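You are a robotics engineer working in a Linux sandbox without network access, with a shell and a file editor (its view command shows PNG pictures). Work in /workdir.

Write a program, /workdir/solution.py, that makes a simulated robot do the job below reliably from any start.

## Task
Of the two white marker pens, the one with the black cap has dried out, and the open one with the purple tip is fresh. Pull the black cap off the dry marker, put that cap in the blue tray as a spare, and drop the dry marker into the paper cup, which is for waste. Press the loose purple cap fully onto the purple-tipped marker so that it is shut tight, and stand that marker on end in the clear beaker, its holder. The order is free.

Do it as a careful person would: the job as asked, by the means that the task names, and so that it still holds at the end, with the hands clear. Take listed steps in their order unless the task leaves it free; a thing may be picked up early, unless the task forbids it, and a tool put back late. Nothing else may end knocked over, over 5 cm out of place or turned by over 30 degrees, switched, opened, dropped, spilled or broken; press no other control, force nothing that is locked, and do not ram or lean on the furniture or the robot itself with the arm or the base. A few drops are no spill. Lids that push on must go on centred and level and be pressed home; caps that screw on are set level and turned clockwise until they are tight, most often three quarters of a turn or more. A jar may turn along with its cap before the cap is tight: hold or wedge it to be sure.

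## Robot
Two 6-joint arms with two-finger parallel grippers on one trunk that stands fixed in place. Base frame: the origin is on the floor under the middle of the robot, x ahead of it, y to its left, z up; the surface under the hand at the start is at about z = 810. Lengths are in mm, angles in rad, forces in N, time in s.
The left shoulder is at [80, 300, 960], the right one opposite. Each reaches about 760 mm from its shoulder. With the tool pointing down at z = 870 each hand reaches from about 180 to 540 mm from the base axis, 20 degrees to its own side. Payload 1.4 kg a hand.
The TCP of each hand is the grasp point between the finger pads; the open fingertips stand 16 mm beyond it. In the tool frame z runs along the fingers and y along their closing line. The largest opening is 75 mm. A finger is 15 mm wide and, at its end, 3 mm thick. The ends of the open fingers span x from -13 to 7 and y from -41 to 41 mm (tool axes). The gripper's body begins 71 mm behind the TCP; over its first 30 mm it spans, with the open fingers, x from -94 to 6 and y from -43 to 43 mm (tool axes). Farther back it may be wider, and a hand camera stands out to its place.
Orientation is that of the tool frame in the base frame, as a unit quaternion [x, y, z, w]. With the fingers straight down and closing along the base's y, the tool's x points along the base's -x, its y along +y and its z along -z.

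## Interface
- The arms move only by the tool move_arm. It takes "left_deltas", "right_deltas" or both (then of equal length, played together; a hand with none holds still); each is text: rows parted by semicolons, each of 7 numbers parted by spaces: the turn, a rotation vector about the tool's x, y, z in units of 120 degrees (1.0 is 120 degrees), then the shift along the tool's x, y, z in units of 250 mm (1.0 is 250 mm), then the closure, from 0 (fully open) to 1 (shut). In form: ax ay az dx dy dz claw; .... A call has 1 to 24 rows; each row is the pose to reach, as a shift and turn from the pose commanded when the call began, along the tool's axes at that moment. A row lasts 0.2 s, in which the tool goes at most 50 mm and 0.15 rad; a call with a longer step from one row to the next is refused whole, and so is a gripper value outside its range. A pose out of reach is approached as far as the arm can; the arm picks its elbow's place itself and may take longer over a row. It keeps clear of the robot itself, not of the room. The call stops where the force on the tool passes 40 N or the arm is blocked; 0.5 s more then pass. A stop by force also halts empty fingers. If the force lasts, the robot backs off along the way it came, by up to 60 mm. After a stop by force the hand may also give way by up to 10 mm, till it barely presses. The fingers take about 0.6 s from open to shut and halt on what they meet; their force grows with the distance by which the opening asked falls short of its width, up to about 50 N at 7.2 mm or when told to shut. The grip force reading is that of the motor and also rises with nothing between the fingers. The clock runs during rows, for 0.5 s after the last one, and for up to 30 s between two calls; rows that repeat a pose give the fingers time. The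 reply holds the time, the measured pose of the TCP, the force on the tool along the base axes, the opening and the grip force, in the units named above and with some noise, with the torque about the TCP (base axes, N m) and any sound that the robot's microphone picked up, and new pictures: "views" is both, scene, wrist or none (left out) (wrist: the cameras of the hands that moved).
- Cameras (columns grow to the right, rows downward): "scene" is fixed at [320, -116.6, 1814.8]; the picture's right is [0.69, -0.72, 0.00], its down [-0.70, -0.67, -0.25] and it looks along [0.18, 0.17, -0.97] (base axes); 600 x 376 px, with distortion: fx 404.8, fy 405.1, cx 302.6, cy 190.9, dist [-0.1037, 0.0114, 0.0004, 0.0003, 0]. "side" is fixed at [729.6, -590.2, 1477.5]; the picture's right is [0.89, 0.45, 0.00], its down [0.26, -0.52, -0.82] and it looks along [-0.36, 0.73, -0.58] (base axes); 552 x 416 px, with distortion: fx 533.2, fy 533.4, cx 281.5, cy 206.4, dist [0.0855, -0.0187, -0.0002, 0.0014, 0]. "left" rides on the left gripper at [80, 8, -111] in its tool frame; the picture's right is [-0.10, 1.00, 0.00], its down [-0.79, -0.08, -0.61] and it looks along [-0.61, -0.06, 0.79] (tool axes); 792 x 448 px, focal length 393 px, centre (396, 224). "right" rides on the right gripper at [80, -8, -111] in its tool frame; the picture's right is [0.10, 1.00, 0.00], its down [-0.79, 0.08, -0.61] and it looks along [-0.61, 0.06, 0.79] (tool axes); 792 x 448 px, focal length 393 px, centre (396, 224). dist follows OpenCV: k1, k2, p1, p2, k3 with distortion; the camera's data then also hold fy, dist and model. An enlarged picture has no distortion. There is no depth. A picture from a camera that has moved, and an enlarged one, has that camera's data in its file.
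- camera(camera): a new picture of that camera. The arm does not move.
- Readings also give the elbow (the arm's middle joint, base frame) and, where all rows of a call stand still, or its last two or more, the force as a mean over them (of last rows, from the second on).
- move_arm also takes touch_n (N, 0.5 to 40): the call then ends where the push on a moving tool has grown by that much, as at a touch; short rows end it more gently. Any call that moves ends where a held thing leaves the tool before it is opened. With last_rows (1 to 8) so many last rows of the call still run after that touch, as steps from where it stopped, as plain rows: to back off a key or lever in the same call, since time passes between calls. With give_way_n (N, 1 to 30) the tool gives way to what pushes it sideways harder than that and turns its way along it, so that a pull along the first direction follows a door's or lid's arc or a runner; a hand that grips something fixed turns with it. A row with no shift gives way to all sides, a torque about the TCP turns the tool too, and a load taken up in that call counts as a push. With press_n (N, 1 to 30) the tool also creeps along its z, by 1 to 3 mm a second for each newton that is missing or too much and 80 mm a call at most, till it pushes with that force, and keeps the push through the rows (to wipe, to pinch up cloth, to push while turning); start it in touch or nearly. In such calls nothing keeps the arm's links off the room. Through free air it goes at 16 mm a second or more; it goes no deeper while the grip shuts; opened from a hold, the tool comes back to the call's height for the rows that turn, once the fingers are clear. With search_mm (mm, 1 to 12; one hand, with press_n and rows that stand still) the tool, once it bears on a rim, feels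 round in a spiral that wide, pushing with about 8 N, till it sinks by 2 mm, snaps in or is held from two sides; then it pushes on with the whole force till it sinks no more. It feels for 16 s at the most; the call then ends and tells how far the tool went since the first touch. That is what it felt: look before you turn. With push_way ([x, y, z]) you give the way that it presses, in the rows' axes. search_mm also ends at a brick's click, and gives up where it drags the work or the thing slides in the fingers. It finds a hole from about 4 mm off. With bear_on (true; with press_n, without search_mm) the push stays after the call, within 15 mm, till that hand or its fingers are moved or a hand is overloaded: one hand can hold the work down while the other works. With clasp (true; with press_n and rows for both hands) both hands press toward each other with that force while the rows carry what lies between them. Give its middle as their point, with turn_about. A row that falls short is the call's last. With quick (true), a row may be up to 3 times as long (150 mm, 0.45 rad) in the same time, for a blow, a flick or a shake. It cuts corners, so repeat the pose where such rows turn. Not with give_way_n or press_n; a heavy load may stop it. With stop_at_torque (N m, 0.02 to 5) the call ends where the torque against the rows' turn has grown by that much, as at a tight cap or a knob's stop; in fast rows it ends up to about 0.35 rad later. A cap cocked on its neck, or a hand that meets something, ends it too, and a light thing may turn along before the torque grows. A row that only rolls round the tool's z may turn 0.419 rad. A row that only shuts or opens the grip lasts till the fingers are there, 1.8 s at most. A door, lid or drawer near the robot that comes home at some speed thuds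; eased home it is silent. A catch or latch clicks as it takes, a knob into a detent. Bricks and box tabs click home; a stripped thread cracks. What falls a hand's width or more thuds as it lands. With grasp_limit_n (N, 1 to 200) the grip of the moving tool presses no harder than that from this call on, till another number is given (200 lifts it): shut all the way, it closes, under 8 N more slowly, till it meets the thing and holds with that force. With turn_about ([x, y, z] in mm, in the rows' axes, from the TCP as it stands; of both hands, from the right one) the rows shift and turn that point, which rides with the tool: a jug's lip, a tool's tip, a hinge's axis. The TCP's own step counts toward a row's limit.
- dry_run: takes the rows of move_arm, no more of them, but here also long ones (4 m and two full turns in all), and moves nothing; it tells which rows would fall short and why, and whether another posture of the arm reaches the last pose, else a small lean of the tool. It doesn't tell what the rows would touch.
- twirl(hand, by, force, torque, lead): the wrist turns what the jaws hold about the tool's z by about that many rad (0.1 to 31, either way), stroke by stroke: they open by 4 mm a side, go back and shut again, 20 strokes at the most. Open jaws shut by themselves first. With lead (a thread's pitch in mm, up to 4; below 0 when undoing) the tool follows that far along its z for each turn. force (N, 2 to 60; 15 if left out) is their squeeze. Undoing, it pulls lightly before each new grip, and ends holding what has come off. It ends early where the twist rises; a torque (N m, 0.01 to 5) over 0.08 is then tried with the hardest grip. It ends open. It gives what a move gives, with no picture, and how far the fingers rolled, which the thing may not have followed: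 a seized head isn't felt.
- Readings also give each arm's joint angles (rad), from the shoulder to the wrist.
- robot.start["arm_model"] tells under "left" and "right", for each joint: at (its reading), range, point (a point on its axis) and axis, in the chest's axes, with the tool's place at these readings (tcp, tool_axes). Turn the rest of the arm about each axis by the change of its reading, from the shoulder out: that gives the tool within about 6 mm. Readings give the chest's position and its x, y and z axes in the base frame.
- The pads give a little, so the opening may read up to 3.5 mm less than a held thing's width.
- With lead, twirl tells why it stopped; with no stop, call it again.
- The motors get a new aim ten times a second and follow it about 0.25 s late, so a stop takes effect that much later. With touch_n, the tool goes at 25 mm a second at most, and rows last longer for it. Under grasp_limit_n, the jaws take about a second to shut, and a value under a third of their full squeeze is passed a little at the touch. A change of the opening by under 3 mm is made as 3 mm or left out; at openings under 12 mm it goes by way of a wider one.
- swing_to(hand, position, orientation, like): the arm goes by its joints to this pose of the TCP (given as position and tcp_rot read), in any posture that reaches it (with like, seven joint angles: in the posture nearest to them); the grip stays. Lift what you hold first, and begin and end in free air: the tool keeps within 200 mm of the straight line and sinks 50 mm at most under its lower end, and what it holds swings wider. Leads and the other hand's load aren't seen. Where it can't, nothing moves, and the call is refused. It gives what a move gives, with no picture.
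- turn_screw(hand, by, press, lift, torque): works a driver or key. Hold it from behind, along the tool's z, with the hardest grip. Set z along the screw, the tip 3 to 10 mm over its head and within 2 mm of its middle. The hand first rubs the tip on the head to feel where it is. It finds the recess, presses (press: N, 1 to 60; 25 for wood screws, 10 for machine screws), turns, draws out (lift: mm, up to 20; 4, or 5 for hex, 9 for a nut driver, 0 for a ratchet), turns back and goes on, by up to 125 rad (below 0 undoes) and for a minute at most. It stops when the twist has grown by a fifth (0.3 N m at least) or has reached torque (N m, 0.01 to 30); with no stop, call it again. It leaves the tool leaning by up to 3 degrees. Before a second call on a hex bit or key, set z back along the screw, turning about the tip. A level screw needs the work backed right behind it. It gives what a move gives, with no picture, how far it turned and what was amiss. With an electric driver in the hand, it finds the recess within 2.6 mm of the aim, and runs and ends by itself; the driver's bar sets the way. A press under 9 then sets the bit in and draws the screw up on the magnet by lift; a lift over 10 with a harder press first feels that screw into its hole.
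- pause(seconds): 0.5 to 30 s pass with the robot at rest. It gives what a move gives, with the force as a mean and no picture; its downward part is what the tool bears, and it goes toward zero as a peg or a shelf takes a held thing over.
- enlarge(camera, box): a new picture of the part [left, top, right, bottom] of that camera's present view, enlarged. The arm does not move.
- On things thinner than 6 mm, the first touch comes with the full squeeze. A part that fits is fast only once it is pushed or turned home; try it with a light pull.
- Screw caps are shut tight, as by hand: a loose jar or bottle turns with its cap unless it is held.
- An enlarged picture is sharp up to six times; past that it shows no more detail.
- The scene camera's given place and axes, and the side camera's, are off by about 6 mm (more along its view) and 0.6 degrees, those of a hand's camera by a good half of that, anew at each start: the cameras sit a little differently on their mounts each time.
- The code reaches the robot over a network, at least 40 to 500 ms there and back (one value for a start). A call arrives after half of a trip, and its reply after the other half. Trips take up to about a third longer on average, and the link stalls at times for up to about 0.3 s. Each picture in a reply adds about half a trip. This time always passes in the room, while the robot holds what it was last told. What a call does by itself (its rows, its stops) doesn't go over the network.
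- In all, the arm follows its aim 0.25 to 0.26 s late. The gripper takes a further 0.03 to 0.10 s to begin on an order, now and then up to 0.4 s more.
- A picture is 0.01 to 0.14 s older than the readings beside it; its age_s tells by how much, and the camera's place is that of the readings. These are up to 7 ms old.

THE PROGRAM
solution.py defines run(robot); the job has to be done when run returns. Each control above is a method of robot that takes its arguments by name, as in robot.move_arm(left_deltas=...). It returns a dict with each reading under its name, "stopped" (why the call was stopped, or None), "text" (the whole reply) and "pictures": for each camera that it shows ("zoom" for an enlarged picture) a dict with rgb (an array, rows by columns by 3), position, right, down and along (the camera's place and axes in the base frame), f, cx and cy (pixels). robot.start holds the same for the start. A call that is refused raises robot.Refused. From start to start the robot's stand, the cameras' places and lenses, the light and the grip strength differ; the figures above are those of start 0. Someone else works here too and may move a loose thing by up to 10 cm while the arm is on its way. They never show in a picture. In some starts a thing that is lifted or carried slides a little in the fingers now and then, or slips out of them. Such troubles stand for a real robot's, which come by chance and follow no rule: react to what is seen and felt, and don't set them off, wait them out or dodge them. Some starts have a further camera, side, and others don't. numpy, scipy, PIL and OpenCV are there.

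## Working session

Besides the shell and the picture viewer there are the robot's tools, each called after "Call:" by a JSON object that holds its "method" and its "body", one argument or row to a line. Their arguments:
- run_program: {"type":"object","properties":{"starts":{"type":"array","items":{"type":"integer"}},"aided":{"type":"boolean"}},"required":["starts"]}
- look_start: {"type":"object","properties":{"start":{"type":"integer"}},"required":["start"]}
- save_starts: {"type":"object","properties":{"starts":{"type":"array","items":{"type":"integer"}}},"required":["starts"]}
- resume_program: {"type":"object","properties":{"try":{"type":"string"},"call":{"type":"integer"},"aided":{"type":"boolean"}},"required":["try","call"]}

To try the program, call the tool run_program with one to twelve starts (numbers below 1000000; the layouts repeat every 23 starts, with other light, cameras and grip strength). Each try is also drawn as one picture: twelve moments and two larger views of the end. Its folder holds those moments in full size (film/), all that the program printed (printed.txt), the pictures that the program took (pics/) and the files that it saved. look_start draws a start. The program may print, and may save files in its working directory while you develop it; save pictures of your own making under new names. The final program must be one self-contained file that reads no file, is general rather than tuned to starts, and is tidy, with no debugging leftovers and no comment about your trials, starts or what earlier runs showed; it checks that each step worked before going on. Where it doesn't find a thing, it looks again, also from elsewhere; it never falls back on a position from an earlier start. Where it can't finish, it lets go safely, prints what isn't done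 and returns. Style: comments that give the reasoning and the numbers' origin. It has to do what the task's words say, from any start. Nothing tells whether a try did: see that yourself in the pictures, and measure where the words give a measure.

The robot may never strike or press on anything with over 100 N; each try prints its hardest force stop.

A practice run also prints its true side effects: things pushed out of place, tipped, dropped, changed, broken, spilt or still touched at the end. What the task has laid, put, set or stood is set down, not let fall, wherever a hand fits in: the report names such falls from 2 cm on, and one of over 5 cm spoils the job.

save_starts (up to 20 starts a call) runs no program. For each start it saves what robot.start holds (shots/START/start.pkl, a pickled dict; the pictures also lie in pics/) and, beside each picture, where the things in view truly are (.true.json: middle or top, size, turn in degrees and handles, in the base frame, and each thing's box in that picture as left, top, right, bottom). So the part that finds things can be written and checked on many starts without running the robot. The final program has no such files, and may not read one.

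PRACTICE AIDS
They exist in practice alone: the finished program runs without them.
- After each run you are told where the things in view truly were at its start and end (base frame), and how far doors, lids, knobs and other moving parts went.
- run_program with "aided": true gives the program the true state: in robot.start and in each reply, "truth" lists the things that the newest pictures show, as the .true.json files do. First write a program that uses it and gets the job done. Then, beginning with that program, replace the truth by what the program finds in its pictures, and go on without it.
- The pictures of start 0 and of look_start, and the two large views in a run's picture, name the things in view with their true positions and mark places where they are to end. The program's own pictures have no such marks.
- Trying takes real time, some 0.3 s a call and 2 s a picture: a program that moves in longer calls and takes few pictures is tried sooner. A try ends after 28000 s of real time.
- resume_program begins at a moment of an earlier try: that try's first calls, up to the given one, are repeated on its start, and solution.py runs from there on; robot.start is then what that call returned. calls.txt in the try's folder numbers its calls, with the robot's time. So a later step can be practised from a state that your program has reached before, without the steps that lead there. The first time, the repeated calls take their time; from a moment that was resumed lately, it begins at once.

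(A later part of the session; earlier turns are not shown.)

```bash
cd /workdir && cat src/e_arm.py src/f_body.py
```

```text
# ---------------------------------------------------------------- the arms

class Chain:
    """Closed-form kinematics of one arm, with the link sizes of its arm_model.

    Joints: base yaw, shoulder, elbow and wrist pitch in one upright plane, wrist yaw, roll.
    """

    def __init__(self, model, chest):
        base, shoulder, _, elbow, pitch, yaw, roll = np.array(model['point']) + chest
        axes = np.array(model['tool_axes'])
        tool = frame(axes[2], axes[0])
        centre = roll + tool[:, 2] * ((yaw - roll) @ tool[:, 2])      # where yaw and roll axes cross
        self.foot = np.array([base[0], base[1], shoulder[2]])
        self.offset = np.linalg.norm(shoulder - self.foot)
        self.upper, self.fore = np.linalg.norm(elbow - shoulder), np.linalg.norm(pitch - elbow)
        self.kink = angle_between(elbow - shoulder, pitch - elbow) - model['at'][3]
        self.link = np.linalg.norm(centre - pitch)
        self.tool = tool.T @ (np.array(model['tcp']) + chest - centre)
        limits = np.array(model['range'])[[0, 1, 3, 4, 5, 6]]
        limits[0] = -1.7, 1.7
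        limits[2, 0] = 0.1 - self.kink            # stay on the bent side of the stretched elbow
        limits[4] -= np.pi / 2
        self.low, self.high = limits.T
        self.offsets = np.zeros(6)                # the true joint angles less those that the motors read
        self.shift = np.zeros(3)                  # the foot's true place less the given one

    def joints(self, T, stretch=1.06):
        """Joint angles for a pose, None if it is out of reach; the ranges are not checked."""
        x, z = T[:3, 0], T[:3, 2]
        w = T[:3, 3] - T[:3, :3] @ self.tool - self.foot
        base = math.atan2(w[1], w[0])
        c, s = math.cos(base), math.sin(base)
        pitch = math.atan2(z[0] * c + z[1] * s, z[2]) % (2 * math.pi)
        yaw = math.asin(max(-1.0, min(1.0, z[1] * c - z[0] * s)))
        r = math.hypot(w[0], w[1]) - self.offset - self.link * math.sin(pitch)
        h = w[2] - self.link * math.cos(pitch)
        cosine = (r * r + h * h - self.upper ** 2 - self.fore ** 2) / (2 * self.upper * self.fore)
        if abs(cosine) >= stretch:                # a few mm beyond still count as stretched: the model is no more exact
            return None
        cosine = max(-1.0, min(1.0, cosine))
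        bend = math.acos(cosine)
        shoulder = math.atan2(r, h) - math.atan2(self.fore * math.sin(bend), self.upper + self.fore * cosine)
        n = np.array([math.cos(pitch) * c, math.cos(pitch) * s, -math.sin(pitch)])
        roll = math.atan2(-T[:3, 1] @ n, x @ n)
        return np.array([base, shoulder, bend - self.kink, pitch - shoulder - bend + self.kink, yaw, roll])

    def margin(self, T):
        """How far the joint that is nearest to an end of its range is from it."""
        return self.slack(self.joints(T))

    def slack(self, q):
        return -1.0 if q is None else min((q - self.offsets - self.low).min(), (self.high - q + self.offsets).min())

    def turned(self, T, change):
        """Where the tool goes from T if the joints turn by change."""
        q = self.joints(T, np.inf)
        return self.tool_at(q + change) @ inverse(self.tool_at(q)) @ T

    def true(self, T):
        return self.turned(shifted(T, self.shift), self.offsets)

    def as_read(self, T):
        return shifted(self.turned(T, -self.offsets), -self.shift)

    def tool_at(self, q):
        return self.links(q)[0]

    def links(self, q):
        """The tool's pose, and a point on each joint's axis with that axis."""
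        out, side = heading(q[0]), heading(q[0] + math.pi / 2)

        def tilted(angle):
            return math.sin(angle) * out + math.cos(angle) * UP

        pitch = q[1] + q[2] + q[3]
        shoulder = self.foot + self.offset * out
        elbow = shoulder + self.upper * tilted(q[1])
        wrist = elbow + self.fore * tilted(q[1] + q[2] + self.kink)
        centre = wrist + self.link * tilted(pitch)
        n = tilted(pitch + math.pi / 2)
        z = math.cos(q[4]) * tilted(pitch) + math.sin(q[4]) * side
        m = math.cos(q[4]) * side - math.sin(q[4]) * tilted(pitch)
        c, s = math.cos(q[5]), math.sin(q[5])
        R = np.column_stack([c * n + s * m, c * m - s * n, z])
        return (pose(R, centre + R @ self.tool), np.array([self.foot, shoulder, elbow, wrist, centre, centre]),
                np.array([UP, side, side, side, -n, z]))

    def jacobian(self, q, point):
        _, origins, axes = self.links(q)
        return np.vstack([np.cross(axes, point - origins).T, axes.T])


def finger_points(gap):
    """Points on both fingers (tool frame): wedges that widen from the tip, as pictures of the hand show."""
    points = []
    for z, left, thick in ((16, -6, 3), (8, -14, 4), (0, -22, 5), (-10, -31, 7), (-20, -41, 10),
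                           (-30, -50, 15), (-40, -66, 21), (-50, -99, 28), (-62, -99, 28)):
        for x in np.linspace(left, 7, int((7 - left) / 12) + 2):
            for y in (gap / 2 + thick, gap / 2 + 1)[:1 + (thick > 6)]:
                points += [(x, y, z), (x, -y, z)]
    return np.array(points)


def housing_balls(camera_y):
    """Balls (x, y, z, radius; tool frame) that cover the gripper's body, the wrist and the camera."""
    balls = [(x, y, -78, 13) for x in np.linspace(-85, -3, 6) for y in np.linspace(-33, 33, 5)]
    balls += [(-82, 0, -96, 20), (-44, 0, -105, 33), (-44, 0, -135, 33), (-44, 0, -172, 45)]
    balls += [(x, camera_y, -121, 8) for x in range(-10, 75, 12)] + [(88, camera_y, -119, 18)]
    return np.array(balls, float)


class Arm:
    """One arm: its pose and the pose last commanded, both corrected for the joints' offsets, and what it holds."""

    OPEN = 75.0
    # Joint stiffness in N mm/rad, from how the force reading grows with the lag behind the command.
    STIFFNESS = np.array([80.0, 80.0, 80.0, 10.0, 10.0, 10.0]) * 1000

    def __init__(self, name, start):
        self.name = name
        self.side = 1.0 if name == 'left' else -1.0
        self.chain = Chain(start['arm_model'][name], np.array(start['chest position']))
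        self.housing = housing_balls(8 * self.side)
        self.read(start)
        self.first = self.command = self.pose
        self.opening = self.OPEN                  # asked for; 0 is a full squeeze
        self.held = None                          # an Item in the tool frame
        self.camera = start['pictures'][name]
        self.mount = inverse(self.pose) @ camera_pose(self.camera)
        self.fingers = {}

    def read(self, reply):
        if self.name + '_position' in reply:
            self.reading = pose(Rotation.from_quat(reply[self.name + '_tcp_rot']).as_matrix(), reply[self.name + '_position'])
            self.pose = self.chain.true(self.reading)
            self.gap = reply[self.name + '_finger_gap']
            self.readings = reply[self.name + '_joint angles']

    def adjust(self, offsets, shift, mount):
        chain, aim = self.chain, self.chain.as_read(self.command)
        chain.foot, chain.shift, chain.offsets, self.mount = chain.foot + shift - chain.shift, shift, offsets, mount
        self.pose, self.command = chain.true(self.reading), chain.true(aim)

    def angles(self, T):
        q = self.chain.joints(T)
        if q is None:
            raise Setback(f'the {self.name} arm is overstretched')
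        return q

    def rows(self, poses):
        back = inverse(self.chain.as_read(self.command))
        lines = []
        for T in poses:
            step = back @ self.chain.as_read(T)
            row = np.r_[rotvec(step[:3, :3]) / deg(120), step[:3, 3] / 250, 1 - self.opening / self.OPEN]
            lines.append(' '.join(f'{v:.6f}' for v in row))
        return ';'.join(lines)

    def finger_points(self, gap=None):
        gap = round(self.gap if gap is None else gap)
        if gap not in self.fingers:
            self.fingers[gap] = finger_points(gap)
        return self.fingers[gap]

    def balls(self, T, gap=None):
        """Centres and radii of balls that cover the fingers (these come first), the hand and the arm."""
        fingers = self.finger_points(gap)
        centres = apply(T, np.vstack([fingers, self.housing[:, :3]]))
        radii = np.r_[np.zeros(len(fingers)), self.housing[:, 3]]
        q = self.chain.joints(T)
        if q is not None:
            shoulder, elbow, wrist = self.chain.links(q)[1][1:4]
            centres = np.vstack([centres, np.linspace(wrist, elbow, 6), np.linspace(elbow, shoulder, 6)[1:3]])
            radii = np.r_[radii, np.full(8, 45.0)]
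        return centres, radii

    def carried(self, T=None):
        """The held thing in the base frame."""
        return self.held.placed(self.held.rod.moved(self.pose if T is None else T))

    def believe(self, rod):
        """Take the held thing to lie at rod (base frame)."""
        self.held = self.held.placed(rod.moved(inverse(self.pose)))

    def eye(self, T=None):
        """The hand camera's data with the hand at T."""
        return mounted(self.camera, (self.pose if T is None else T) @ self.mount)

    def strained(self, q, point, force):
        """The joint aims under which the soft joints, staying at q, push with force at point."""
        return q + self.chain.jacobian(q, point)[:3].T @ force / self.STIFFNESS


# ---------------------------------------------------------------- moving and looking

class Body:
    """The robot's controls in terms of poses, with routes that keep clear of the world."""

    def __init__(self, robot, world):
        self.robot, self.world = robot, world
        self.left, self.right = self.arms = Arm('left', robot.start), Arm('right', robot.start)
        self.cameras = robot.start['pictures']
        self.overhead = self.cameras['scene']
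        self.random = np.random.default_rng(0)
        self.heard = ''                           # the latest sound
        self.room = 50.0                          # kept while travelling: the arm's lag, and its error until calibrated

    def other(self, arm):
        return self.right if arm is self.left else self.left

    def call(self, control, **arguments):
        try:
            reply = getattr(self.robot, control)(**arguments)
        except self.robot.Refused as refusal:
            raise Setback(f'{control} was refused: {refusal}') from refusal
        for arm in self.arms:
            arm.read(reply)
        self.heard = next((line for line in reply['text'].split('\n') if line.startswith('heard')), self.heard)
        return reply

    def resync(self, arm):
        """Rows count from the commanded pose, which a halt leaves uncertain; swing_to sets it outright."""
        arm.command = arm.pose.copy()
        with contextlib.suppress(Setback):
            self.call('swing_to', hand=arm.name, position=arm.reading[:3, 3].tolist(), like=arm.readings,
                      orientation=Rotation.from_matrix(arm.reading[:3, :3]).as_quat().tolist())

    def camera_data(self, camera):
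        if camera in ('left', 'right'):
            return getattr(self, camera).eye()
        return self.overhead if camera == 'scene' else self.cameras[camera]

    def picture(self, camera):
        pic = self.call('camera', camera=camera)['pictures'][camera]
        return mounted(pic, camera_pose(self.camera_data(camera)))

    def enlarged(self, camera, centre, size):
        """An enlarged picture that holds a square of the given size round a place."""
        data = self.camera_data(camera)
        if not in_picture(data, centre):
            raise Setback(f'the {camera} camera does not see the place')
        height, width = data['rgb'].shape[:2]
        right, down, _ = frame(centre - data['position'], data['right']).T
        u = project(data, [centre + (a * right + b * down) * size / 2 for a in (-1, 1) for b in (-1, 1)])
        half = max(np.ptp(u[:, 0]) / width, np.ptp(u[:, 1]) / height, 1 / 6) * np.array([width, height]) / 2
        low, high = np.maximum(u.mean(0) - half, 0), np.minimum(u.mean(0) + half, [width, height])
        pic = self.call('enlarge', camera=camera, box=[int(v) for v in (*low, *high)])['pictures']['zoom']
        return mounted(pic, camera_pose(self.camera_data(camera)))

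    def close_up(self, camera, centre, size):
        return View(self.enlarged(camera, centre, size), centre, size)

    def blockers(self):
        return joined(*(arm.balls(arm.pose) for arm in self.arms))

    def play(self, paths):
        """Lead one arm or both through equally long lists of poses."""
        for first in range(0, len(next(iter(paths.values()))), 24):
            parts = {arm: path[first:first + 24] for arm, path in paths.items()}
            reply = self.call('move_arm', **{arm.name + '_deltas': arm.rows(part) for arm, part in parts.items()})
            for arm, part in parts.items():
                arm.command = part[-1]
            if reply['stopped'] or 'out of reach' in reply['text']:
                for arm in parts:
                    self.resync(arm)
                if reply['stopped'] or any(apart(arm.pose, part[-1])[0] > 20 for arm, part in parts.items()):
                    self.check_grips()
                    raise Halted(f"a move ended early: {reply['stopped'] or 'out of reach'}")

    def glide(self, goals, step=25.0, rest=0):
        """Move the commands of one arm or both in straight lines, by step at most in each row."""
        sizes = [apart(arm.command, goal) for arm, goal in goals.items()]
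        count = int(max(max(distance / step, 250 * angle / step) for distance, angle in sizes)) + 1
        self.play({arm: [between(arm.command, goal, min((k + 1) / count, 1)) for k in range(count + rest)]
                   for arm, goal in goals.items()})

    def shift(self, arm, shift, step=25.0):
        self.glide({arm: shifted(arm.command, shift)}, step)

    def corrected(self, arm, goal, gain=1.0):
        """The command changed by the way from the measured pose to goal, so that it keeps its lead."""
        turn = rot(gain * rotvec(goal[:3, :3] @ arm.pose[:3, :3].T))
        return pose(turn @ arm.command[:3, :3], arm.command[:3, 3] + gain * (goal[:3, 3] - arm.pose[:3, 3]))

    def settle(self, goals, tolerance=1.5):
        """Take up sag and friction until the readings show the goals; only for hands that touch nothing."""
        for _ in range(6):
            off = {arm: self.corrected(arm, goal, 0.7) for arm, goal in goals.items()
                   if np.hypot(*np.multiply(apart(arm.pose, goal), (1, 50))) > tolerance}
            if not off:
                return
            if any(apart(command, goals[arm])[0] > 30 for arm, command in off.items()):
                raise Setback('a hand is held back by something')
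            self.glide(off, rest=1)

    def reach(self, goals, step=15.0, tolerance=1.5):
        """A short straight move to where the readings show the goals."""
        self.glide({arm: self.corrected(arm, goal) for arm, goal in goals.items()}, step)
        self.settle(goals, tolerance)

    def lower(self, arm, distance):
        """Go down by up to distance, till the hand stops following; the push is then about 3 N."""
        floor, stalled = arm.pose[2, 3] - distance, 0
        for _ in range(int(distance / 3) + 4):
            before = arm.pose[2, 3]
            if before < floor + 1 or stalled == 2:
                break
            self.glide({arm: shifted(arm.command, -3 * UP)}, rest=1)
            # Friction can hold the joints back for one step, but hardly for two.
            stalled = stalled + 1 if before - arm.pose[2, 3] < 1.5 else 0

    def grip(self, arm, opening):
        arm.opening = opening
        self.play({arm: [arm.command] * 3})

    def check_grips(self):
        """Notice things that have slipped out: the fingers read 16 to 18 mm on a barrel or cap."""
        lost = [arm for arm in self.arms if arm.held and arm.gap < 11]
        names = ' and the '.join(arm.held.name for arm in lost)
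        for arm in lost:
            arm.held = None
        if lost:
            raise Setback(f'the {names} slipped out of the fingers')

    def solid(self, arm, T=None, held=None):
        """Balls that cover an arm and what it holds."""
        T, held = arm.pose if T is None else T, held or arm.held
        if held:
            return joined(arm.balls(T, 2 * RADIUS), held.placed(held.rod.moved(T)).balls())
        return arm.balls(T, max(arm.gap, arm.opening))

    def route(self, arm, goal):
        """Poses that lead to goal by straight stretches in joint space, round whatever is in the way."""
        chain, partner = arm.chain, self.solid(self.other(arm))
        start, end = arm.angles(arm.command), arm.angles(goal)

        def room(T):
            balls = self.solid(arm, T)
            return min(self.world.clearance(balls), separation(balls, partner))

        def length(a, b):
            # Rows stay well under their limits of 50 mm and 0.15 rad.
            distance, angle = apart(chain.tool_at(a), chain.tool_at(b))
            return max(distance / 28, angle / 0.09, np.abs(a - b).max() / 0.06)

        def stretch(a, b):
            return [chain.tool_at(q) for q in np.linspace(a, b, int(length(a, b)) + 2)[1:]]

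        # Near its ends a route need not be roomier than they are.
        ends = [(T, room(T) - 2) for T in (arm.command, goal)]

        def free(T):
            return room(T) >= min(self.room, *(least + 0.15 * apart(T, near)[0] for near, least in ends))

        def risk(corners):
            """How far a held thing gets towards the desk's edge or above the things, where a fall would be worse."""
            if not arm.held or self.world.bounds is None:
                return 0.0
            x, _, z = np.transpose([arm.carried(chain.tool_at(q)).centre for a, b in zip(corners, corners[1:]) for q in np.linspace(a, b, 4)])
            return max(min(x[0], x[-1], self.world.bounds[0, 0] + 20) - x.min(), 0) + max(z.max() - max(z[0], z[-1]), 0) / 3

        tries = [[start, end]]
        for spread in np.geomspace(0.04, 0.5, 400):
            shares = np.sort(self.random.uniform(0, 1, self.random.integers(1, 3)))
            vias = [start + t * (end - start) + self.random.normal(0, spread, 6) - [0, spread / 2, 0, 0, 0, 0] for t in shares]
            if all(chain.slack(q) > 0.05 for q in vias):
                tries.append([start, *vias, end])
        for corners in sorted(tries, key=lambda c: sum(np.abs(a - b).sum() for a, b in zip(c, c[1:])) + risk(c) / 25):
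            if all(free(chain.tool_at(q)) for q in corners[1:-1]):
                stretches = [stretch(a, b) for a, b in zip(corners, corners[1:])]
                if all(free(T) for poses in stretches for T in poses):
                    return [T for poses in stretches for T in poses + poses[-1:]]
        raise Setback(f'no free way for the {arm.name} arm')

    def travel(self, arm, goal, tolerance=3.0):
        self.play({arm: self.route(arm, goal)})
        self.settle({arm: goal}, tolerance)
        self.check_grips()
```

```bash
cd /workdir && cat src/fz_calibrate.py src/g_plan.py src/i_lookout.py
```

```text
# ---------------------------------------------------------------- calibration

def landmark(thing):
    """The point of a thing that pictures show most exactly: a marker's shoulder, the middle of a cap or a rim."""
    return thing.rod.point if isinstance(thing, Item) and thing.barrel else thing.centre


class Calibration:
    """Finds what the readings leave out: an offset in each joint, how the arms stand and how the cameras sit.

    Uncorrected, these put the two hands up to 40 mm out of agreement. The things on the desk serve as
    landmarks: only under the right corrections do views from above and from several postures of both
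    arms agree on where they are.
    """

    # Usual errors, after the robot's description: of a fixed camera's place and axes (a hand camera's
    # are smaller), of the joints (degrees at the wrist), and of the fingertips at the start (some mm).
    SEAT = np.repeat([6.0, deg(0.6)], 3)
    JOINTS = np.radians([0.7, 0.7, 0.7, 2.5, 2.0, 2.5])
    TIPS = np.full(3, 3.0)
    NOISE = 1.5                                   # by which a ray misses anyway, from the play in the wrist
    SEARCH = (60, 40, 25, 20, 20)                 # how far off the things may appear, in one view after the other

    def __init__(self, body):
        self.body = body
        self.things = [thing for thing in body.world.things.values() if not isinstance(thing, Tray)]
        self.places = np.reshape([landmark(thing) for thing in self.things], (-1, 3))
        self.overhead = camera_pose(body.overhead)
        self.given = {arm: (copy.copy(arm.chain), arm.mount) for arm in body.arms}
        # The unknowns, each as a multiple of its usual size; the landmarks' heights are known.
        self.sizes = np.r_[self.SEAT, np.tile(np.r_[self.SEAT / 3, self.JOINTS, self.TIPS], 2), np.full(2 * len(self.things), 30.0)]
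        self.unknowns = np.zeros(len(self.sizes))
        self.views = []
        self.note(None, body.overhead, dict(enumerate(self.places)))

    def note(self, arm, pic, seen):
        """Keep the directions in which a camera (arm is None for the overhead one) has seen landmarks."""
        rays = apply(inverse(camera_pose(pic)), np.reshape(list(seen.values()), (-1, 3)))
        self.views.append((arm, arm and arm.reading, list(seen), rays / np.linalg.norm(rays, axis=1)[:, None]))

    def unpack(self, unknowns):
        """The overhead camera's pose; by arm its offsets, its shift and its camera's mount; the landmarks' places."""
        def seated(C, error):
            return C @ pose(rot(error[3:6]), error[:3])

        overhead, *errors, shifts = np.split(unknowns * self.sizes, [6, 21, 36])
        arms = {}
        for (arm, (chain, mount)), error in zip(self.given.items(), errors):
            offsets, tips = error[6:12], error[12:]
            arms[arm] = offsets, tips - (chain.turned(arm.first, offsets) - arm.first)[:3, 3], seated(mount, error)
        return seated(self.overhead, overhead), arms, self.places + shifts.reshape(-1, 2) @ np.eye(2, 3)

    def misses(self, unknowns):
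        """By how much each ray passes its landmark, as a multiple of the noise."""
        overhead, arms, places = self.unpack(unknowns)
        misses = []
        for arm, reading, indices, rays in self.views:
            C = overhead
            if arm:
                offsets, shift, mount = arms[arm]
                C = shifted(self.given[arm][0].turned(reading, offsets), shift) @ mount
            misses.append(np.cross(apply(inverse(C), places[indices]), rays))
        return np.vstack(misses) / self.NOISE

    def solve(self):
        """Least squares that trust far misses less and less, since a thing may have been moved meanwhile."""
        identity = np.eye(len(self.unknowns))
        for scale in (20, 8, 4, 2, 2):
            misses = self.misses(self.unknowns)
            weights = 1 / np.sqrt(1 + np.sum(misses ** 2, 1, keepdims=True) / scale ** 2)
            slopes = np.array([((self.misses(self.unknowns + 1e-4 * e) - misses) * weights).ravel() / 1e-4 for e in identity])
            self.unknowns -= np.linalg.solve(slopes @ slopes.T + identity, slopes @ (misses * weights).ravel() + self.unknowns)
        overhead, arms, _ = self.unpack(self.unknowns)
        self.body.overhead = mounted(self.body.overhead, overhead)
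        for arm, corrections in arms.items():
            arm.adjust(*corrections)

    def visible(self, arm, T):
        eye = arm.eye(T)
        return in_picture(eye, self.places, 50) & ~hidden_by(self.places, eye['position'], arm.balls(T), 20)

    def viewpoints(self, arm):
        """Hand poses from which most landmarks show, each with the information that it gives on the offsets."""
        random, middle, found = self.body.random, self.places.mean(0), []
        for _ in range(20000):
            eye = middle + random.uniform([-250, -250, 160], [0, 250, 320])
            target = middle + random.uniform([-100, -150, -50], [100, 150, -50])
            T = pose(frame(target - eye, random.normal(size=3)), eye) @ inverse(arm.mount)
            if arm.chain.margin(T) > 0.15 and self.body.world.clearance(arm.balls(T)) > self.body.room + 5:
                points = self.places[self.visible(arm, T)]
                if len(points) > len(self.places) / 2:
                    moves = [np.cross(unit(p - eye), arm.chain.jacobian(arm.angles(T), p)[:3].T).T for p in points]
                    slopes = np.c_[np.vstack(moves) * self.JOINTS, np.vstack([np.cross(unit(p - eye), np.diag(self.TIPS)).T for p in points])]
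                    found.append((T, slopes.T @ slopes))
            if len(found) == 150:
                break
        return found

    def locate(self, arm, pic, thing, search):
        """A thing as the hand's camera shows it, or None."""
        if not in_picture(pic, landmark(thing), 10):
            return None
        if isinstance(thing, Vessel):
            centre, clarity, _ = fit_rim(pic, thing.centre, thing.radius)
            return thing._replace(centre=centre) if clarity > 0.3 else None
        view = View(pic, thing.centre, np.ptp(thing.span) + 2 * search + 20, 3.0)
        fit = fit_rod(view, thing.shape, thing.rod, Doubt(search, None, 15, 0.03, 0.11), arm.balls(arm.pose))
        return thing.placed(fit.rod) if fit.quality > CLEAR else None

    def observe(self, arm, search):
        """Note the landmarks that the hand's camera shows; tells whether there were any."""
        taken, count = self.body.picture(arm.name), 0
        # Markers and caps can be found from afar; after them the rims are near their expected places.
        for kind in (Item, Vessel):
            pic, seen = mounted(taken, camera_pose(arm.eye())), {}
            for k, shift in enumerate(self.unpack(self.unknowns)[2] - self.places):
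                if isinstance(self.things[k], kind):
                    thing = self.locate(arm, pic, self.things[k].shifted(shift), search)
                    if thing and not hidden_by(landmark(thing)[None], pic['position'], arm.balls(arm.pose), 4)[0]:
                        seen[k] = landmark(thing)
            if not seen:
                break
            self.note(arm, pic, seen)
            self.solve()
            count += len(seen)
        return count > 1

    def examine(self, arm):
        """Take an arm through the postures that add most to what is known of it."""
        options, known, search = self.viewpoints(arm), np.eye(9), list(self.SEARCH)
        for _ in range(min(2 * len(search), len(options))):
            T, information = options.pop(int(np.argmax([np.linalg.slogdet(known + added)[1] for _, added in options])))
            with contextlib.suppress(Setback):
                self.body.travel(arm, T, tolerance=30)
                if self.observe(arm, search[0]):
                    known += information
                    del search[0]
            if not search:
                return
        raise Setback(f'the {arm.name} camera found too few landmarks')


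# ---------------------------------------------------------------- choosing poses

HOVER = 50.0                      # height over a grasp from which the hand camera sees the thing well
FINGERTIP = np.array([0.0, 0.0, 16.0])


class Grasp(namedtuple('Grasp', 'arm turn lean spot opening')):
    """A way to take a thing off the desk.

    turn gives the camera's side: its heading for a standing cap, otherwise its angle from the
    thing's axis. spot is the place along the axis that the fingertips go to.
    """

    def pose(self, item):
        target = item.rod.at(self.spot)
        if item.standing:
            R = leaning(heading(self.turn), self.lean)
            return pose(R, target - R @ FINGERTIP)
        R = leaning(rot(self.turn * UP) @ item.rod.axis, self.lean)
        lowest = (self.arm.finger_points(self.opening) @ R[2]).min()
        return pose(R, np.r_[(target - R @ FINGERTIP)[:2], DESK + 1 - lowest])

    def held(self, item):
        """The thing in the tool frame once the fingers have centred it."""
        return item.placed(item.rod.moved(inverse(self.pose(item))))

    def room(self, world, item, ignore=()):
        T, skip = self.pose(item), [item.name, *ignore]
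        centres, radii = self.arm.balls(T, self.opening)
        tips = np.linalg.norm(centres - T[:3, 3], axis=1) < 45
        # Neighbours are located relative to the thing itself, so the fingertips may pass them closely.
        return min(world.clearance((centres[tips], radii[tips]), skip, desk=False) + 8,
                   world.clearance((centres[~tips], radii[~tips]), skip),
                   world.clearance(self.arm.balls(shifted(T, HOVER * UP), self.opening), skip))


def fit_to_join(held):
    """A cap is only of use with its mouth on the side of the hand's camera, which has to watch the neck go in."""
    return held.barrel or held.rod.axis[0] < -0.2 and held.rod.axis[2] < 0.2


def plan_grasps(body, item, arms, spots, suits=lambda held: True, ignore=(), least=9):
    """The feasible grasps, best first: much room round the hand and in the joints, and a moderate lean."""
    if item.standing:
        styles = itertools.product(np.arange(0, 2 * np.pi, deg(15)), np.radians([20, 30, 40]), [CAP / 2])
    else:
        styles = itertools.product((0, np.pi), np.radians([-30, -20, -10, 0, 10, 20, 30, 38, 45]), spots)
    found = []
    for (turn, lean, spot), arm, opening in itertools.product(styles, arms, (42, 32)):
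        grasp = Grasp(arm, turn, lean, spot, opening)
        T = grasp.pose(item)
        slack = min(arm.chain.margin(T), arm.chain.margin(shifted(T, HOVER * UP)))
        if slack < 0.1 or not suits(grasp.held(item)):
            continue
        room = grasp.room(body.world, item, ignore)
        if room > least:
            ease = abs(lean - deg(30)) if item.standing else abs(lean)
            found.append((min(room, 30) / 20 + min(slack, 0.35) / 0.35 - ease + opening / 40, grasp))
    return [grasp for _, grasp in sorted(found, key=lambda f: -f[0])]


def far_end(held):
    """A held marker as a Rod whose point is the end that lies farther from the hand, its axis pointing there."""
    start, stop = held.span
    if np.linalg.norm(held.rod.at(stop)) > np.linalg.norm(held.rod.at(start)):
        return Rod(held.rod.at(stop), held.rod.axis)
    return held.rod.reversed(start)


def plan_insertion(body, arm, held, name, near=None):
    """Hand poses that lower a marker end first into the cup or the beaker, or None if there are none.

    The wrist cannot point down from high up, so the marker comes in at a slant and is raised
    upright on the way. With near, only paths that begin about there are wanted.
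    """
    vessel, foot = body.world.things[name], far_end(held)
    floor = DESK + FLOORS[name]
    towards = flat(arm.chain.foot - vessel.centre)
    # In the beaker the marker has to stand and be set down; the cup is only for waste.
    slants, fall = ((0, 6), 12) if name == 'beaker' else ((0, 8, 15), 40)
    heights = np.linspace(vessel.centre[2] + 25, floor + 8, 12)
    best, best_score = None, -np.inf
    for swing, roll, first, last in itertools.product((0, -0.6, 0.6), np.arange(12) * np.pi / 6, (0, 15, 30, 45, 60), slants):
        side = rot(swing * UP) @ towards
        path = []
        for k, height in enumerate(heights):
            slant = deg(last + (first - last) * (1 - k / (len(heights) - 1)) ** 1.5)
            down = -UP * math.cos(slant) - side * math.sin(slant)
            aside = min(max(vessel.centre[2] - height, 0) * math.tan(slant) / 2, 10)
            goal = Rod(np.r_[vessel.centre[:2], height] - aside * side, down)
            path.append(hand_for(foot, goal, rot(roll * down) @ np.cross(UP, side)))
            if arm.chain.margin(path[-1]) < 0.08 or (k == 0 and near is not None and apart(path[0], near)[1] > 0.45):
                break
        else:
            slack = min(map(arm.chain.margin, path))
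            score = min(slack, 0.25) / 0.25 - first / 100 - last / 10
            if score + 1.5 < best_score:
                continue
            rooms = [min(body.world.clearance(arm.balls(T, 32), hollow=name),
                         body.world.clearance(held.placed(held.rod.moved(T)).balls(), hollow=name, desk=False)) for T in path]
            count = next((k for k, room in enumerate(rooms) if room < 9), len(path))
            if count and heights[count - 1] - floor - 8 <= fall:
                score += min(*rooms[:count], 22) / 15 - (heights[count - 1] - heights[-1]) / 15
                if score > best_score:
                    best, best_score = path[:count], score
    return best


def plan_laying(body, arm, held, places, floor, hollow=None):
    """The hand pose that lays a held thing down at one of the places (the first are best), or None."""
    best, best_score = None, -np.inf
    for turn, lean in itertools.product(np.arange(12) * np.pi / 6, np.radians([-38, -25, -12, 0, 12, 22, 30, 40])):
        R = leaning(heading(turn), lean)
        item = held.placed(held.rod.moved(pose(R, np.zeros(3))))
        sunk = min(item.lowest(), (arm.finger_points(32) @ R[2]).min())
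        # How far its middle drops once it is let go; a cap may also be stood on its mouth.
        stands = not item.barrel and item.rod.axis[2] > 0.985
        drop = item.centre[2] - sunk - (CAP / 2 if stands else RADIUS)
        if drop > 16:
            continue
        for rank, place in enumerate(places):
            T = pose(R, np.r_[(place - item.centre)[:2], floor - sunk])
            slack = min(arm.chain.margin(T), arm.chain.margin(shifted(T, 95 * UP if hollow else HOVER * UP)))
            if slack > 0.08:
                centres, radii = arm.balls(T, 32)
                far = np.linalg.norm(centres - T[:3, 3], axis=1) > 60
                room = min(body.world.clearance(joined((centres, radii), item.shifted(T[:3, 3]).balls()), hollow=hollow, desk=False),
                           body.world.clearance((centres[far], radii[far]), hollow=hollow) + 10)
                score = min(room, 40) / 20 + min(slack, 0.25) / 0.25 - drop / 8 - rank / 10
                if room > 18 and score > best_score:
                    best, best_score = T, score
    return best


# ---------------------------------------------------------------- keeping the world up to date

class Lookout:
    """Finds the things on the desk: a rough search in a whole picture, then a fit in an enlarged one."""

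    def __init__(self, body):
        self.body, self.world = body, body.world
        self.first = None                         # the first overhead picture that showed the dry marker, and that marker

    def hidden(self, points, balls=None):
        """Which points the arms hide from above."""
        return hidden_by(points, self.body.overhead['position'], balls or self.body.blockers(), 12)

    def survey(self, names, camera='scene', skip=lambda thing: False):
        """Look for the named things. What the arms hide keeps its place; what is not found is forgotten."""
        pic = self.body.picture(camera)
        markers = functools.cache(lambda: marker_candidates(pic, self.world))
        for name in names:
            old = self.world.things.get(name)
            colour, _, kind = name.rpartition(' ')
            if old is not None and (camera != 'scene' or self.hidden(old.marks()).mean() > (0.35 if kind in VESSELS else 0.1)):
                continue
            if kind == 'tray':
                found = [find_tray(pic)] if camera == 'scene' else []
            elif kind == 'marker':
                found = self.markers(camera, colour, markers, old)
            elif kind == 'cap':
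                found = self.caps(camera, colour, pic, old)
            else:
                found = self.vessels(camera, name, pic, old)
            self.world.things.pop(name, None)
            for thing in found:
                if thing is not None and not skip(thing):
                    self.world.things[name] = thing
                    break
            if all(home in self.world.things for home in HOMES.values()):
                self.world.extend()
        if self.first is None and camera == 'scene' and 'black marker' in self.world.things:
            self.first = pic, self.world.things['black marker']

    def always_dark(self, pic, spot):
        """Whether a spot in an overhead picture was dark from the start, as knobs, sockets and handles are."""
        if self.first is None or self.first[1].distance(spot[None])[0] < 20:
            return False
        then, now = (sample(colour_maps(p['rgb'])['white'], project(pic, spot[None]))[0] for p in (self.first[0], pic))
        return then - now < 0.3

    def vessel_at(self, camera, name, guess):
        height, radius, foot = VESSELS[name]
        if not in_picture(self.body.camera_data(camera), guess):
            return None
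        centre, clarity, warmth = fit_rim(self.body.enlarged(camera, guess, 170), guess, radius)
        # The paper cup is cream inside, while the desk shows through the beaker.
        if clarity > 0.3 and (warmth > 0.06) == (name == 'cup'):
            return Vessel(centre, radius, foot)
        return None

    def vessels(self, camera, name, pic, old):
        if old is not None:
            yield self.vessel_at(camera, name, old.centre)
        for guess in vessel_candidates(pic, VESSELS[name][1], VESSELS[name][0]):
            yield self.vessel_at(camera, name, guess)

    def tray_unmoved(self):
        """Whether a line just inside the tray's rim is still blue wherever the arms leave it in sight."""
        tray, pic = self.world.things['tray'], self.body.picture('scene')
        steps = np.linspace(-1, 1, 9)
        line = np.array([(a, b) for a in steps for b in steps if max(abs(a), abs(b)) == 1])
        points = tray.centre + line * (tray.half - 15) @ tray.axes
        points = points[~self.hidden(points) & in_picture(pic, points)]
        return len(points) == 0 or is_blue(sample(pic['rgb'].astype(np.float32), project(pic, points))).mean() > 0.85

    def best_fit(self, camera, items, reach):
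        """Of several things that may lie at one place, the one that fits best, if it fits well."""
        if not in_picture(self.body.camera_data(camera), items[0].centre):
            return None
        view = self.body.close_up(camera, items[0].centre, np.ptp(items[0].span) + 2 * reach + 30)
        fits = [(fit_rod(view, item.shape, item.rod, Doubt(reach, UP, 0.3, 0.005, 0.0 if item.standing else 0.14),
                         self.body.blockers()), item) for item in items]
        fit, item = max(fits, key=lambda pair: pair[0].quality)
        if fit.quality < CLEAR:
            return None
        return item.placed(right_way_round(view, fit.rod) if item.name == 'purple cap' and not item.standing else fit.rod)

    def markers(self, camera, colour, candidates, old):
        for rod in [old.rod] if old is not None else []:
            yield self.best_fit(camera, [Item(rod, colour, True, capped) for capped in (True, False)], 12)
        for rod in candidates()[colour]:
            yield self.best_fit(camera, [Item(rod, colour, True, capped) for capped in (True, False)], 12)

    def caps(self, camera, colour, pic, old):
        if old is not None:
            yield self.best_fit(camera, [old], 8)
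        marker = self.world.things.get(colour + ' marker')
        for spot in spot_candidates(pic, colour, self.world)[:20]:
            if camera == 'scene' and (self.hidden(spot[None])[0] or colour == 'black' and self.always_dark(pic, spot)):
                continue
            if marker is not None and marker.distance(spot[None])[0] < 2:
                continue
            middle = np.r_[spot[:2], DESK + RADIUS]
            rods = [Rod(np.r_[spot[:2], DESK], UP)] + [Rod(middle - CAP / 2 * heading(a), heading(a)) for a in np.arange(12) * np.pi / 12]
            yield self.best_fit(camera, [Item(rod, colour, False, True) for rod in rods], 10)

    def sight(self, arm, item):
        """The thing as the hand's camera shows it from close by."""
        view = self.body.close_up(arm.name, item.centre, np.ptp(item.span) + 70)
        fit = fit_rod(view, item.shape, item.rod, Doubt(24, UP, 6, 0.06, 0.11), arm.balls(arm.pose))
        if fit.quality < 0.45:
            raise Setback(f'the {item.name} is no longer where it was')
        if item.name == 'purple cap' and not item.standing and right_way_round(view, fit.rod).axis @ item.rod.axis < 0:
            raise Setback('the purple cap lies the other way round')
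        # One camera tells depth only roughly, but the thing rests on the desk.
        middle, axis = fit.rod.at(sum(item.span) / 2), item.rod.axis if item.standing else flat(fit.rod.axis)
        middle += (middle - view.eye) * (item.centre[2] - middle[2]) / (middle - view.eye)[2]
        return item.placed(Rod(middle - sum(item.span) / 2 * axis, axis))

    def carries(self, arm, shape):
        """Whether the overhead camera or the hand's own shows a part of this shape on what the hand holds."""
        rod = arm.carried().rod
        centre = rod.at((shape[0].start + shape[-1].stop) / 2)
        return any(fit_rod(self.body.close_up(camera, centre, 150), shape, rod, Doubt(20, None, 3, 0.03, 0.16),
                           self.body.blockers()).quality > CLEAR
                   for camera in ('scene', arm.name) if in_picture(self.body.camera_data(camera), centre))
```

```bash
cd /workdir && cat src/h_couple.py; cat dev/dbg.py
```

```text
# ---------------------------------------------------------------- a marker in one hand, its cap in the other

FORCE = 30.0                      # push fits take up to about 25 N; a call stops at 40 N
FLEX = 0.7                        # mm per N by which the two arms together give way without their readings showing it


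def plan_meeting(body, pen_arm, pen, cap_arm, cap, middle, sense):
    """Poses, by arm, that hold marker and cap on one line, to push (sense 1) or to pull (-1); None if there are none.

    Wanted are room in the joints even under load, room for the hands to spring back, a free sight
    from above, and a camera on the cap's hand that sees the joint from a second direction.
    """
    above = body.overhead['position']
    lying = [thing.balls()[0] for thing in body.world.things.values() if isinstance(thing, Item)]
    found = []

    def options(arm, held, line, outward, watch):
        e1, e2, _ = frame(line.axis, UP).T
        for roll in np.arange(18) * np.pi / 9 + body.random.uniform(0, np.pi / 9):
            T = hand_for(held.rod, line, math.cos(roll) * e1 + math.sin(roll) * e2)
            q = arm.chain.joints(T)
            if arm.chain.slack(q) < 0.15:
                continue
            strained = arm.strained(q, line.point, -sense * FORCE * outward)
            away = arm.chain.joints(shifted(T, 55 * outward))
            slack = min(map(arm.chain.slack, (q, strained, away)))
            if slack > 0.08:
                balls = arm.balls(T, 2 * RADIUS)
                swept = [body.solid(arm, arm.chain.tool_at(k), held) for k in [q, away] + [strained] * (sense < 0)]
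                room = body.world.clearance(joined(*swept))
                if room > 22:
                    yield T, balls, min(slack, 0.3) / 0.3, min(room, 45) / 45, hidden_by(watch, above, balls, 10).mean()

    for _ in range(150):
        point = middle + body.random.uniform([-25, -80, 60], [50, 80, 190])
        axis = rot(body.random.uniform([-0.35, 0, -0.7], [0.35, 0, 0.7])) @ [0, -pen_arm.side, 0]
        line = Rod(point, axis)
        watch = line.at(np.array([-45, -30, -15, 0, 8]))
        if not in_picture(body.overhead, watch, 25).all():
            continue
        # Another marker in the background would add false edges.
        backdrop = any(hidden_by(centres, above, (watch, np.full(len(watch), 20.0)), 0).any() for centres in lying)
        pens = list(options(pen_arm, pen, line, -axis, watch))
        for one, other in itertools.product(pens, options(cap_arm, cap, line, axis, watch) if pens else []):
            score = min(one[2], other[2]) + min(one[3], other[3]) - abs(axis[2]) / 2 - (point[2] - DESK) / 200
            if sense > 0:
                sights = [np.cross(axis, eye - point) for eye in (above, cap_arm.eye(other[0])['position'])]
                score += 2 * min(math.sin(angle_between(*sights)), 0.9) - 4 * (one[4] + other[4]) - backdrop
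            found.append((score, one[:2], other[:2]))
    for _, (pen_pose, pen_balls), (cap_pose, cap_balls) in sorted(found, key=lambda f: -f[0])[:400]:
        if separation(pen_balls, cap_balls) > 20:
            return {pen_arm: pen_pose, cap_arm: cap_pose}
    return None


class Coupling:
    """Two hands that hold a marker and its cap on one line."""

    def __init__(self, body, pen_arm, cap_arm):
        self.body, self.pen, self.cap = body, pen_arm, cap_arm
        self.errors = {}                          # by camera: where it shows the cap, less where that is thought to be
        self.mark_rest()

    def mark_rest(self):
        """Note the poses, and the commands' lead over them, while the hands bear no load."""
        self.line, self.rest, self.closing = self.cap.carried().rod, self.cap.pose.copy(), self.pen.pose[:3, 1].copy()
        self.lead = {arm: arm.angles(arm.command) - arm.angles(arm.pose) for arm in (self.pen, self.cap)}

    def misfit(self):
        """The gap from shoulder to mouth, and how far the neck's end is off the cap's axis."""
        pen, cap = self.pen.carried().rod, self.cap.carried().rod
        aside = pen.at(NECK) - cap.point
        return (cap.point - pen.point) @ cap.axis, aside - (aside @ cap.axis) * cap.axis

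    def gap(self):
        return self.misfit()[0]

    def measure(self):
        """Find from two cameras how the marker lies relative to the cap.

        Each camera sees both from the same wrong place, so its own error drops out of the difference.
        """
        pen, cap = self.pen.carried().rod, self.cap.carried().rod
        colour, gap = self.cap.held.colour, self.gap()
        front = [Part('white', -40, 0, RADIUS, (), (1,)), Part(colour, 0, NECK - 1, NECK_RADIUS, (), (-1,))]
        rows, shifts, normals, turns, leans = [], [], [], [], []
        for camera in (self.cap.name, 'scene'):
            known, own = camera in self.errors, camera == self.cap.name
            error = self.errors.get(camera, np.zeros(3))
            centres, radii = self.pen.balls(self.pen.pose) if own else self.body.blockers()
            view = self.body.close_up(camera, (pen.at(-35) + cap.at(CAP)) / 2 + error, gap + (110 if known else 135))
            doubt = Doubt(10 if known else 24, None, 4 if own else 1, 0.02, 0.11)
            # The pads hold the cap square to the closing line, which is the turn that the hand's camera would see.
            in_hand = Doubt(4 if known else 14, None, 3, 0.03, 0)
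            seen_cap = fit_rod(view, cap_shape(colour), cap.shifted(error), in_hand if own else doubt, (centres + error, radii))
            error = seen_cap.rod.point - cap.point
            seen_pen = fit_rod(view, front, pen.shifted(error), doubt, (centres + error, radii))
            if min(seen_cap.quality, seen_pen.quality) < 0.35:
                self.errors = {}
                raise Setback(f'the {camera} camera does not show marker and cap clearly')
            self.errors[camera] = error
            sight = unit(seen_cap.rod.point - view.eye)
            normal = unit(np.cross(sight, cap.axis))
            for direction in (normal, 0.5 * np.cross(normal, sight)):       # ends are seen less exactly than sides
                rows.append(direction)
                shifts.append(direction @ (seen_pen.rod.at(NECK) - seen_cap.rod.point))
            normals.append(normal)
            turns.append(normal @ (seen_pen.rod.axis - seen_cap.rod.axis))
            leans.append(normal @ (seen_cap.rod.axis - cap.axis))
        offset = np.linalg.lstsq(rows, shifts, rcond=None)[0]
        turn, lean = np.linalg.lstsq(normals, np.transpose([turns, leans]), rcond=0.2)[0].T
        in_hand = self.errors[self.cap.name]
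        cap = Rod(cap.point + in_hand, unit(cap.axis + lean))
        self.errors = {camera: error - in_hand for camera, error in self.errors.items()}
        axis = unit(cap.axis + turn)
        self.cap.believe(cap)
        self.pen.believe(Rod(cap.point + offset - NECK * axis, axis))

    def pen_pose(self, gap, aside=0.0, tilt=0.0):
        """The pose of the marker's hand that leaves a gap, the neck's end off to one side and the axis tilted."""
        axis = unit(self.line.axis + tilt)
        return hand_for(self.pen.held.rod, Rod(self.line.at(NECK - gap) + aside - NECK * axis, axis), self.closing)

    def drive(self, gap, push, aside=0.0, tilt=0.0, sideways=0.0):
        """Aim at such a pose while the marker presses on the cap with push along the line, plus sideways.

        The joints are springs. Aiming them past their places by torque over stiffness makes equal
        and opposite forces without bending the hands out of line. Returns the gap as read.
        """
        force = push * self.line.axis + sideways
        self.body.glide({arm: arm.chain.tool_at(arm.strained(arm.angles(T), self.line.point, sign * force) + self.lead[arm])
                         for arm, T, sign in ((self.pen, self.pen_pose(gap, aside, tilt), 1), (self.cap, self.rest, -1))},
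                        step=12.0, rest=1)
        self.body.check_grips()
        return self.gap()

    def hold_at(self, gap, aside=0.0, tilt=0.0):
        self.mark_rest()
        self.body.reach({self.pen: self.pen_pose(gap, aside, tilt)}, step=8.0, tolerance=0.9)
        self.body.check_grips()
        self.measure()

    def enter(self, turn):
        """Try to get the neck into the cap, from one side; tells whether it went in.

        The fit is far closer than the arms can aim. So the neck comes in tilted by 8 degrees, which lets
        its leading edge dip into the mouth; slid sideways, that edge meets the wall where the two are centred.
        """
        e1, e2, _ = frame(self.line.axis, UP).T
        leading = math.cos(turn) * e1 + math.sin(turn) * e2
        aside, tilt = -1.8 * leading, -0.14 * leading
        # The felt tip must pass the mouth first, so get on the line while it is still outside.
        for gap in (NIB + 8, NECK + 5):
            for _ in range(3):
                if self.gap() > gap - 4:
                    self.hold_at(gap, aside * (gap < NIB), tilt)
                if np.linalg.norm(self.misfit()[1] - aside * (gap < NIB)) < 2.0:
                    break
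        self.mark_rest()
        self.body.reach({self.pen: self.pen_pose(NECK + 2, aside, tilt)}, step=8.0, tolerance=0.9)
        self.mark_rest()
        self.drive(NECK - 0.5, 0, aside, tilt)
        self.drive(NECK - 1.5, 2, aside, tilt)
        for slide in (1.5, 3.0):
            gap = self.drive(NECK - 3, 2.5, 0.0, tilt, slide * leading)
        for share in (0.6, 0.3, 0.0):
            gap = self.drive(max(gap - 1, 7), 3, 0.0, share * tilt, 3 * share * leading)
        gap = self.drive(max(gap - 1, 0), 4)
        if gap < 5:
            return True
        self.withdraw(NIB + 8)
        self.measure()
        return False

    def withdraw(self, gap):
        """Draw the tip out of the cap in short steps, along the line."""
        for between_gap in np.linspace(max(self.gap(), NECK), gap, 3):
            self.drive(between_gap, 0)

    def part(self):
        """Get the two clear of each other, however far the neck is in; tells whether they are."""
        if self.gap() < NECK - 4:
            return self.pull()
        self.withdraw(max(self.gap(), NIB + 25))
        return True

    def press(self, most=FORCE + 4):
        """Press ever harder, till one step past the snap of the cap going home; returns the force reached."""
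        self.body.heard, gap, reached = '', min(self.gap(), 3), 0
        with contextlib.suppress(Halted):         # friction adds to the force reading, which may then end the call
            for push in (8, 13, 18, 22, 25, 28, 31, 34):
                snapped = 'snap' in self.body.heard
                if push <= most:
                    gap, reached = self.drive(gap - 0.5 * FLEX * (push - reached), push), push
                if snapped:
                    break
            self.drive(gap + 0.5 * FLEX * reached, reached / 2)
        self.drive(0, 0)
        return reached

    def holds(self):
        """Whether the two stay together under 3 N of pull: less than the weakest fit takes, but a loose cap slides off."""
        before = self.gap()
        for _ in range(2):
            gap = self.drive(self.gap(), -3)
        together = gap - before < 3 * FLEX + 7
        self.drive(before if together else gap, 0)
        return together

    def pull(self):
        """Pull ever harder until the two part, since the hands then spring back by as much as they were loaded."""
        start = gap = self.gap()
        with contextlib.suppress(Halted):
            for pull in np.arange(3, FORCE + 5, 2.0):
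                gap = self.drive(min(gap, start + FLEX * pull), -pull)
                if gap - start > FLEX * pull + NECK:
                    break
        if self.gap() - start < FLEX * pull + NECK:
            self.drive(start + FLEX * pull / 2, -pull / 2)
            self.drive(start, 0)
            return False
        if self.gap() < NIB + 25:
            self.withdraw(NIB + 25)
        return True


import pickle
np.set_printoptions(precision=2, suppress=True, linewidth=170)
SHOTS = []
_fit, _keep, _LAST = fit_rod, Outline.keep, {}
def _keep2(self, mask): _keep(self, mask); _LAST['o'] = self
Outline.keep = _keep2
def fit_rod(view, shape, guess, doubt, blockers=None):
    _LAST['o'] = None
    fit = _fit(view, shape, guess, doubt, blockers); size = 320
    if getattr(fit_rod, 'loud', 0): log('      fit', fit.quality, fit.rod)
    if not hasattr(view, 'drawn'):
        view.drawn = cv2.resize(np.clip(view.rgb, 0, 255).astype(np.uint8), (size, size), interpolation=cv2.INTER_AREA); view.n = len(SHOTS); view.k = 0; SHOTS.append(1)
    im = view.drawn; k = size / view.rgb.shape[0]; c = [(0, 255, 0), (255, 0, 0), (0, 160, 255), (255, 200, 0)][view.k % 4]
    if _LAST['o'] is not None:
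        for u in view.pixels(_LAST['o'].points(fit.rod)):
            cv2.circle(im, tuple((((u + .5) * k - .5) * 16).astype(int).tolist()), 8, c, -1, cv2.LINE_AA, 4)
    cv2.putText(im, '%.2f' % fit.quality, (2 + 45 * view.k, size - 6), 0, .5, c, 1); view.k += 1
    cv2.imwrite('fit%03d.png' % view.n, im[:, :, ::-1])
    return fit
def prepare(robot):
    pics = robot.start.setdefault('pictures', {})
    for c in ('scene', 'left', 'right'):
        if c not in pics: pics[c] = robot.camera(camera=c)['pictures'][c]

import time, builtins
TRACE = open('trace.txt', 'w'); CALLS = [0]; T0 = time.time(); TRUTH = {}
def log(*a): builtins.print('[%d %.0fs]' % (CALLS[0], time.time() - T0), *a, file=TRACE, flush=True)
def print(*a): builtins.print('[%d]' % CALLS[0], *a); log('PRINT', *a)
_call = Body.call
def _call2(self, control, **kw):
    CALLS[0] += 1
    r = _call(self, control, **kw)
    for a in self.arms:
        if a.name + '_contact_force' in r: a.load = np.array(r[a.name + '_contact_force'])
    odd = [l for l in r['text'].split('\n') if not l.startswith(('left', 'right', 'clock', 'chest', 'stops so far')) and l.strip() and 'picture' not in l]
    if control == 'move_arm' and (odd or r['stopped']): log('  TEXT', r['stopped'], odd)
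    if r.get('truth'): TRUTH['t'] = r['truth']
    return r
Body.call = _call2
def brief(x):
    if isinstance(x, Arm): return x.name
    if isinstance(x, Item): return '%s%s %s %s' % (x.name, '+' if x.capped and x.barrel else '', x.rod.point.round(1), x.rod.axis.round(2))
    if isinstance(x, Grasp): return 'grasp(%s turn %.0f lean %.0f s %.0f o %d)' % (x.arm.name, np.degrees(x.turn), np.degrees(x.lean), x.spot, x.opening)
    if isinstance(x, Vessel): return str(x.centre.round(1))
    if isinstance(x, Tray): return '%s %s' % (x.centre.round(), x.half.round())
    if isinstance(x, np.ndarray): return ('T%s z%s x%s' % (x[:3, 3].round(1), x[:3, 2].round(2), x[:3, 0].round(2))) if x.shape == (4, 4) else str(x.round(2)) if x.size < 7 else '..'
    if isinstance(x, float): return '%.2f' % x
    if isinstance(x, (str, int, bool, type(None))): return str(x)
    if isinstance(x, dict): return ' '.join('%s:%s' % (brief(k), brief(v)) for k, v in x.items())
    if isinstance(x, list) and x: return '[%d: %s .. %s]' % (len(x), brief(x[0]), brief(x[-1]))
    return ''
DEPTH = [0]
def traced(owner, name, after=None):
    f = owner[name] if isinstance(owner, dict) else getattr(owner, name)
    def g(*a, **k):
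        pad = '  ' * DEPTH[0]; head = name + ' ' + ' '.join(filter(None, map(brief, a)))
        if isinstance(a[0], Job): log(pad + head); head = '/' + name
        DEPTH[0] += 1
        try: r = f(*a, **k)
        except Setback as e: log(pad + head, '!!', e); raise
        finally: DEPTH[0] -= 1
        if head[0] != '/' or after: log(pad + head, '->', brief(r), after(*a) if after else '')
        return r
    if isinstance(owner, dict): owner[name] = g
    else: setattr(owner, name, g)
for n in ('pick', 'deliver', 'put_aside', 'shut', 'uncap', 'take_barrel', 'stand_by', 'confirm', 'hand_over', 'untangle', 'bring_together', 'relocate', 'recover'): traced(Job, n)
traced(Job, 'locate_held', lambda j, a: brief(a.held) + ' fit#%d' % (len(SHOTS) - 1))
traced(Job, 'review', lambda j: brief(j.world.things) + ' fit#%d' % len(SHOTS))
Job.ROUNDS = 14
traced(Job, 'look', lambda j: brief(j.world.things) + ' fit#%d' % len(SHOTS))
for n in ('plan_grasps', 'plan_insertion', 'plan_laying', 'plan_meeting'): traced(globals(), n)
traced(Body, 'travel', lambda b, a, T, *_: 'off %.1f' % apart(a.pose, T)[0])
traced(Body, 'lower', lambda b, a, d: '%s lag %s F %s' % (a.pose[:3, 3], (a.pose - a.command)[:3, 3], a.load[:3]))
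traced(Body, 'grip', lambda b, a, o: '%s %s' % (a.gap, a.pose[:3, 3]))
traced(Lookout, 'sight', lambda *a: 'fit#%d' % (len(SHOTS) - 1))
traced(Coupling, 'measure', lambda c: 'gap %.1f aside %s angle %.1f fit#%d' % (*c.misfit(), np.degrees(angle_between(c.pen.carried().rod.axis, c.cap.carried().rod.axis)), len(SHOTS) - 1))
traced(Coupling, 'drive', lambda c, *a: 'aside %s ang %.1f F %s %s' % (c.misfit()[1].round(1), np.degrees(angle_between(c.pen.carried().rod.axis, c.cap.carried().rod.axis)), c.pen.load[:3], c.cap.load[:3]))
for n in ('enter', 'holds', 'pull'): traced(Coupling, n)
_rim = fit_rim
def fit_rim(pic, guess, radius):
    r = _rim(pic, guess, radius); log('      rim', radius, r[0], 'clarity %.2f warmth %.2f' % r[1:]); return r
_solve = Calibration.solve
def _solve2(self):
    _solve(self); m = np.linalg.norm(self.misses(self.unknowns), axis=1)
    log('   solve n=%d rms %.2f max %.1f' % (len(m), np.sqrt(np.mean(m ** 2)), m.max()), *[np.r_[np.degrees(a.chain.offsets), a.chain.shift].round(1) for a in self.body.arms], 'fit#%d' % len(SHOTS))
Calibration.solve = _solve2
traced(Job, 'calibrate')
_route = Body.route
def _route2(self, arm, goal):
    r = _route(self, arm, goal)
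    if arm.held:
        c = np.array([arm.carried(T).centre for T in [arm.command] + r]); log('      route n %d from %s to %s xmin %.0f zmax %.0f' % (len(r), c[0].round(), c[-1].round(), c[:, 0].min(), c[:, 2].max()))
    return r
Body.route = _route2
```

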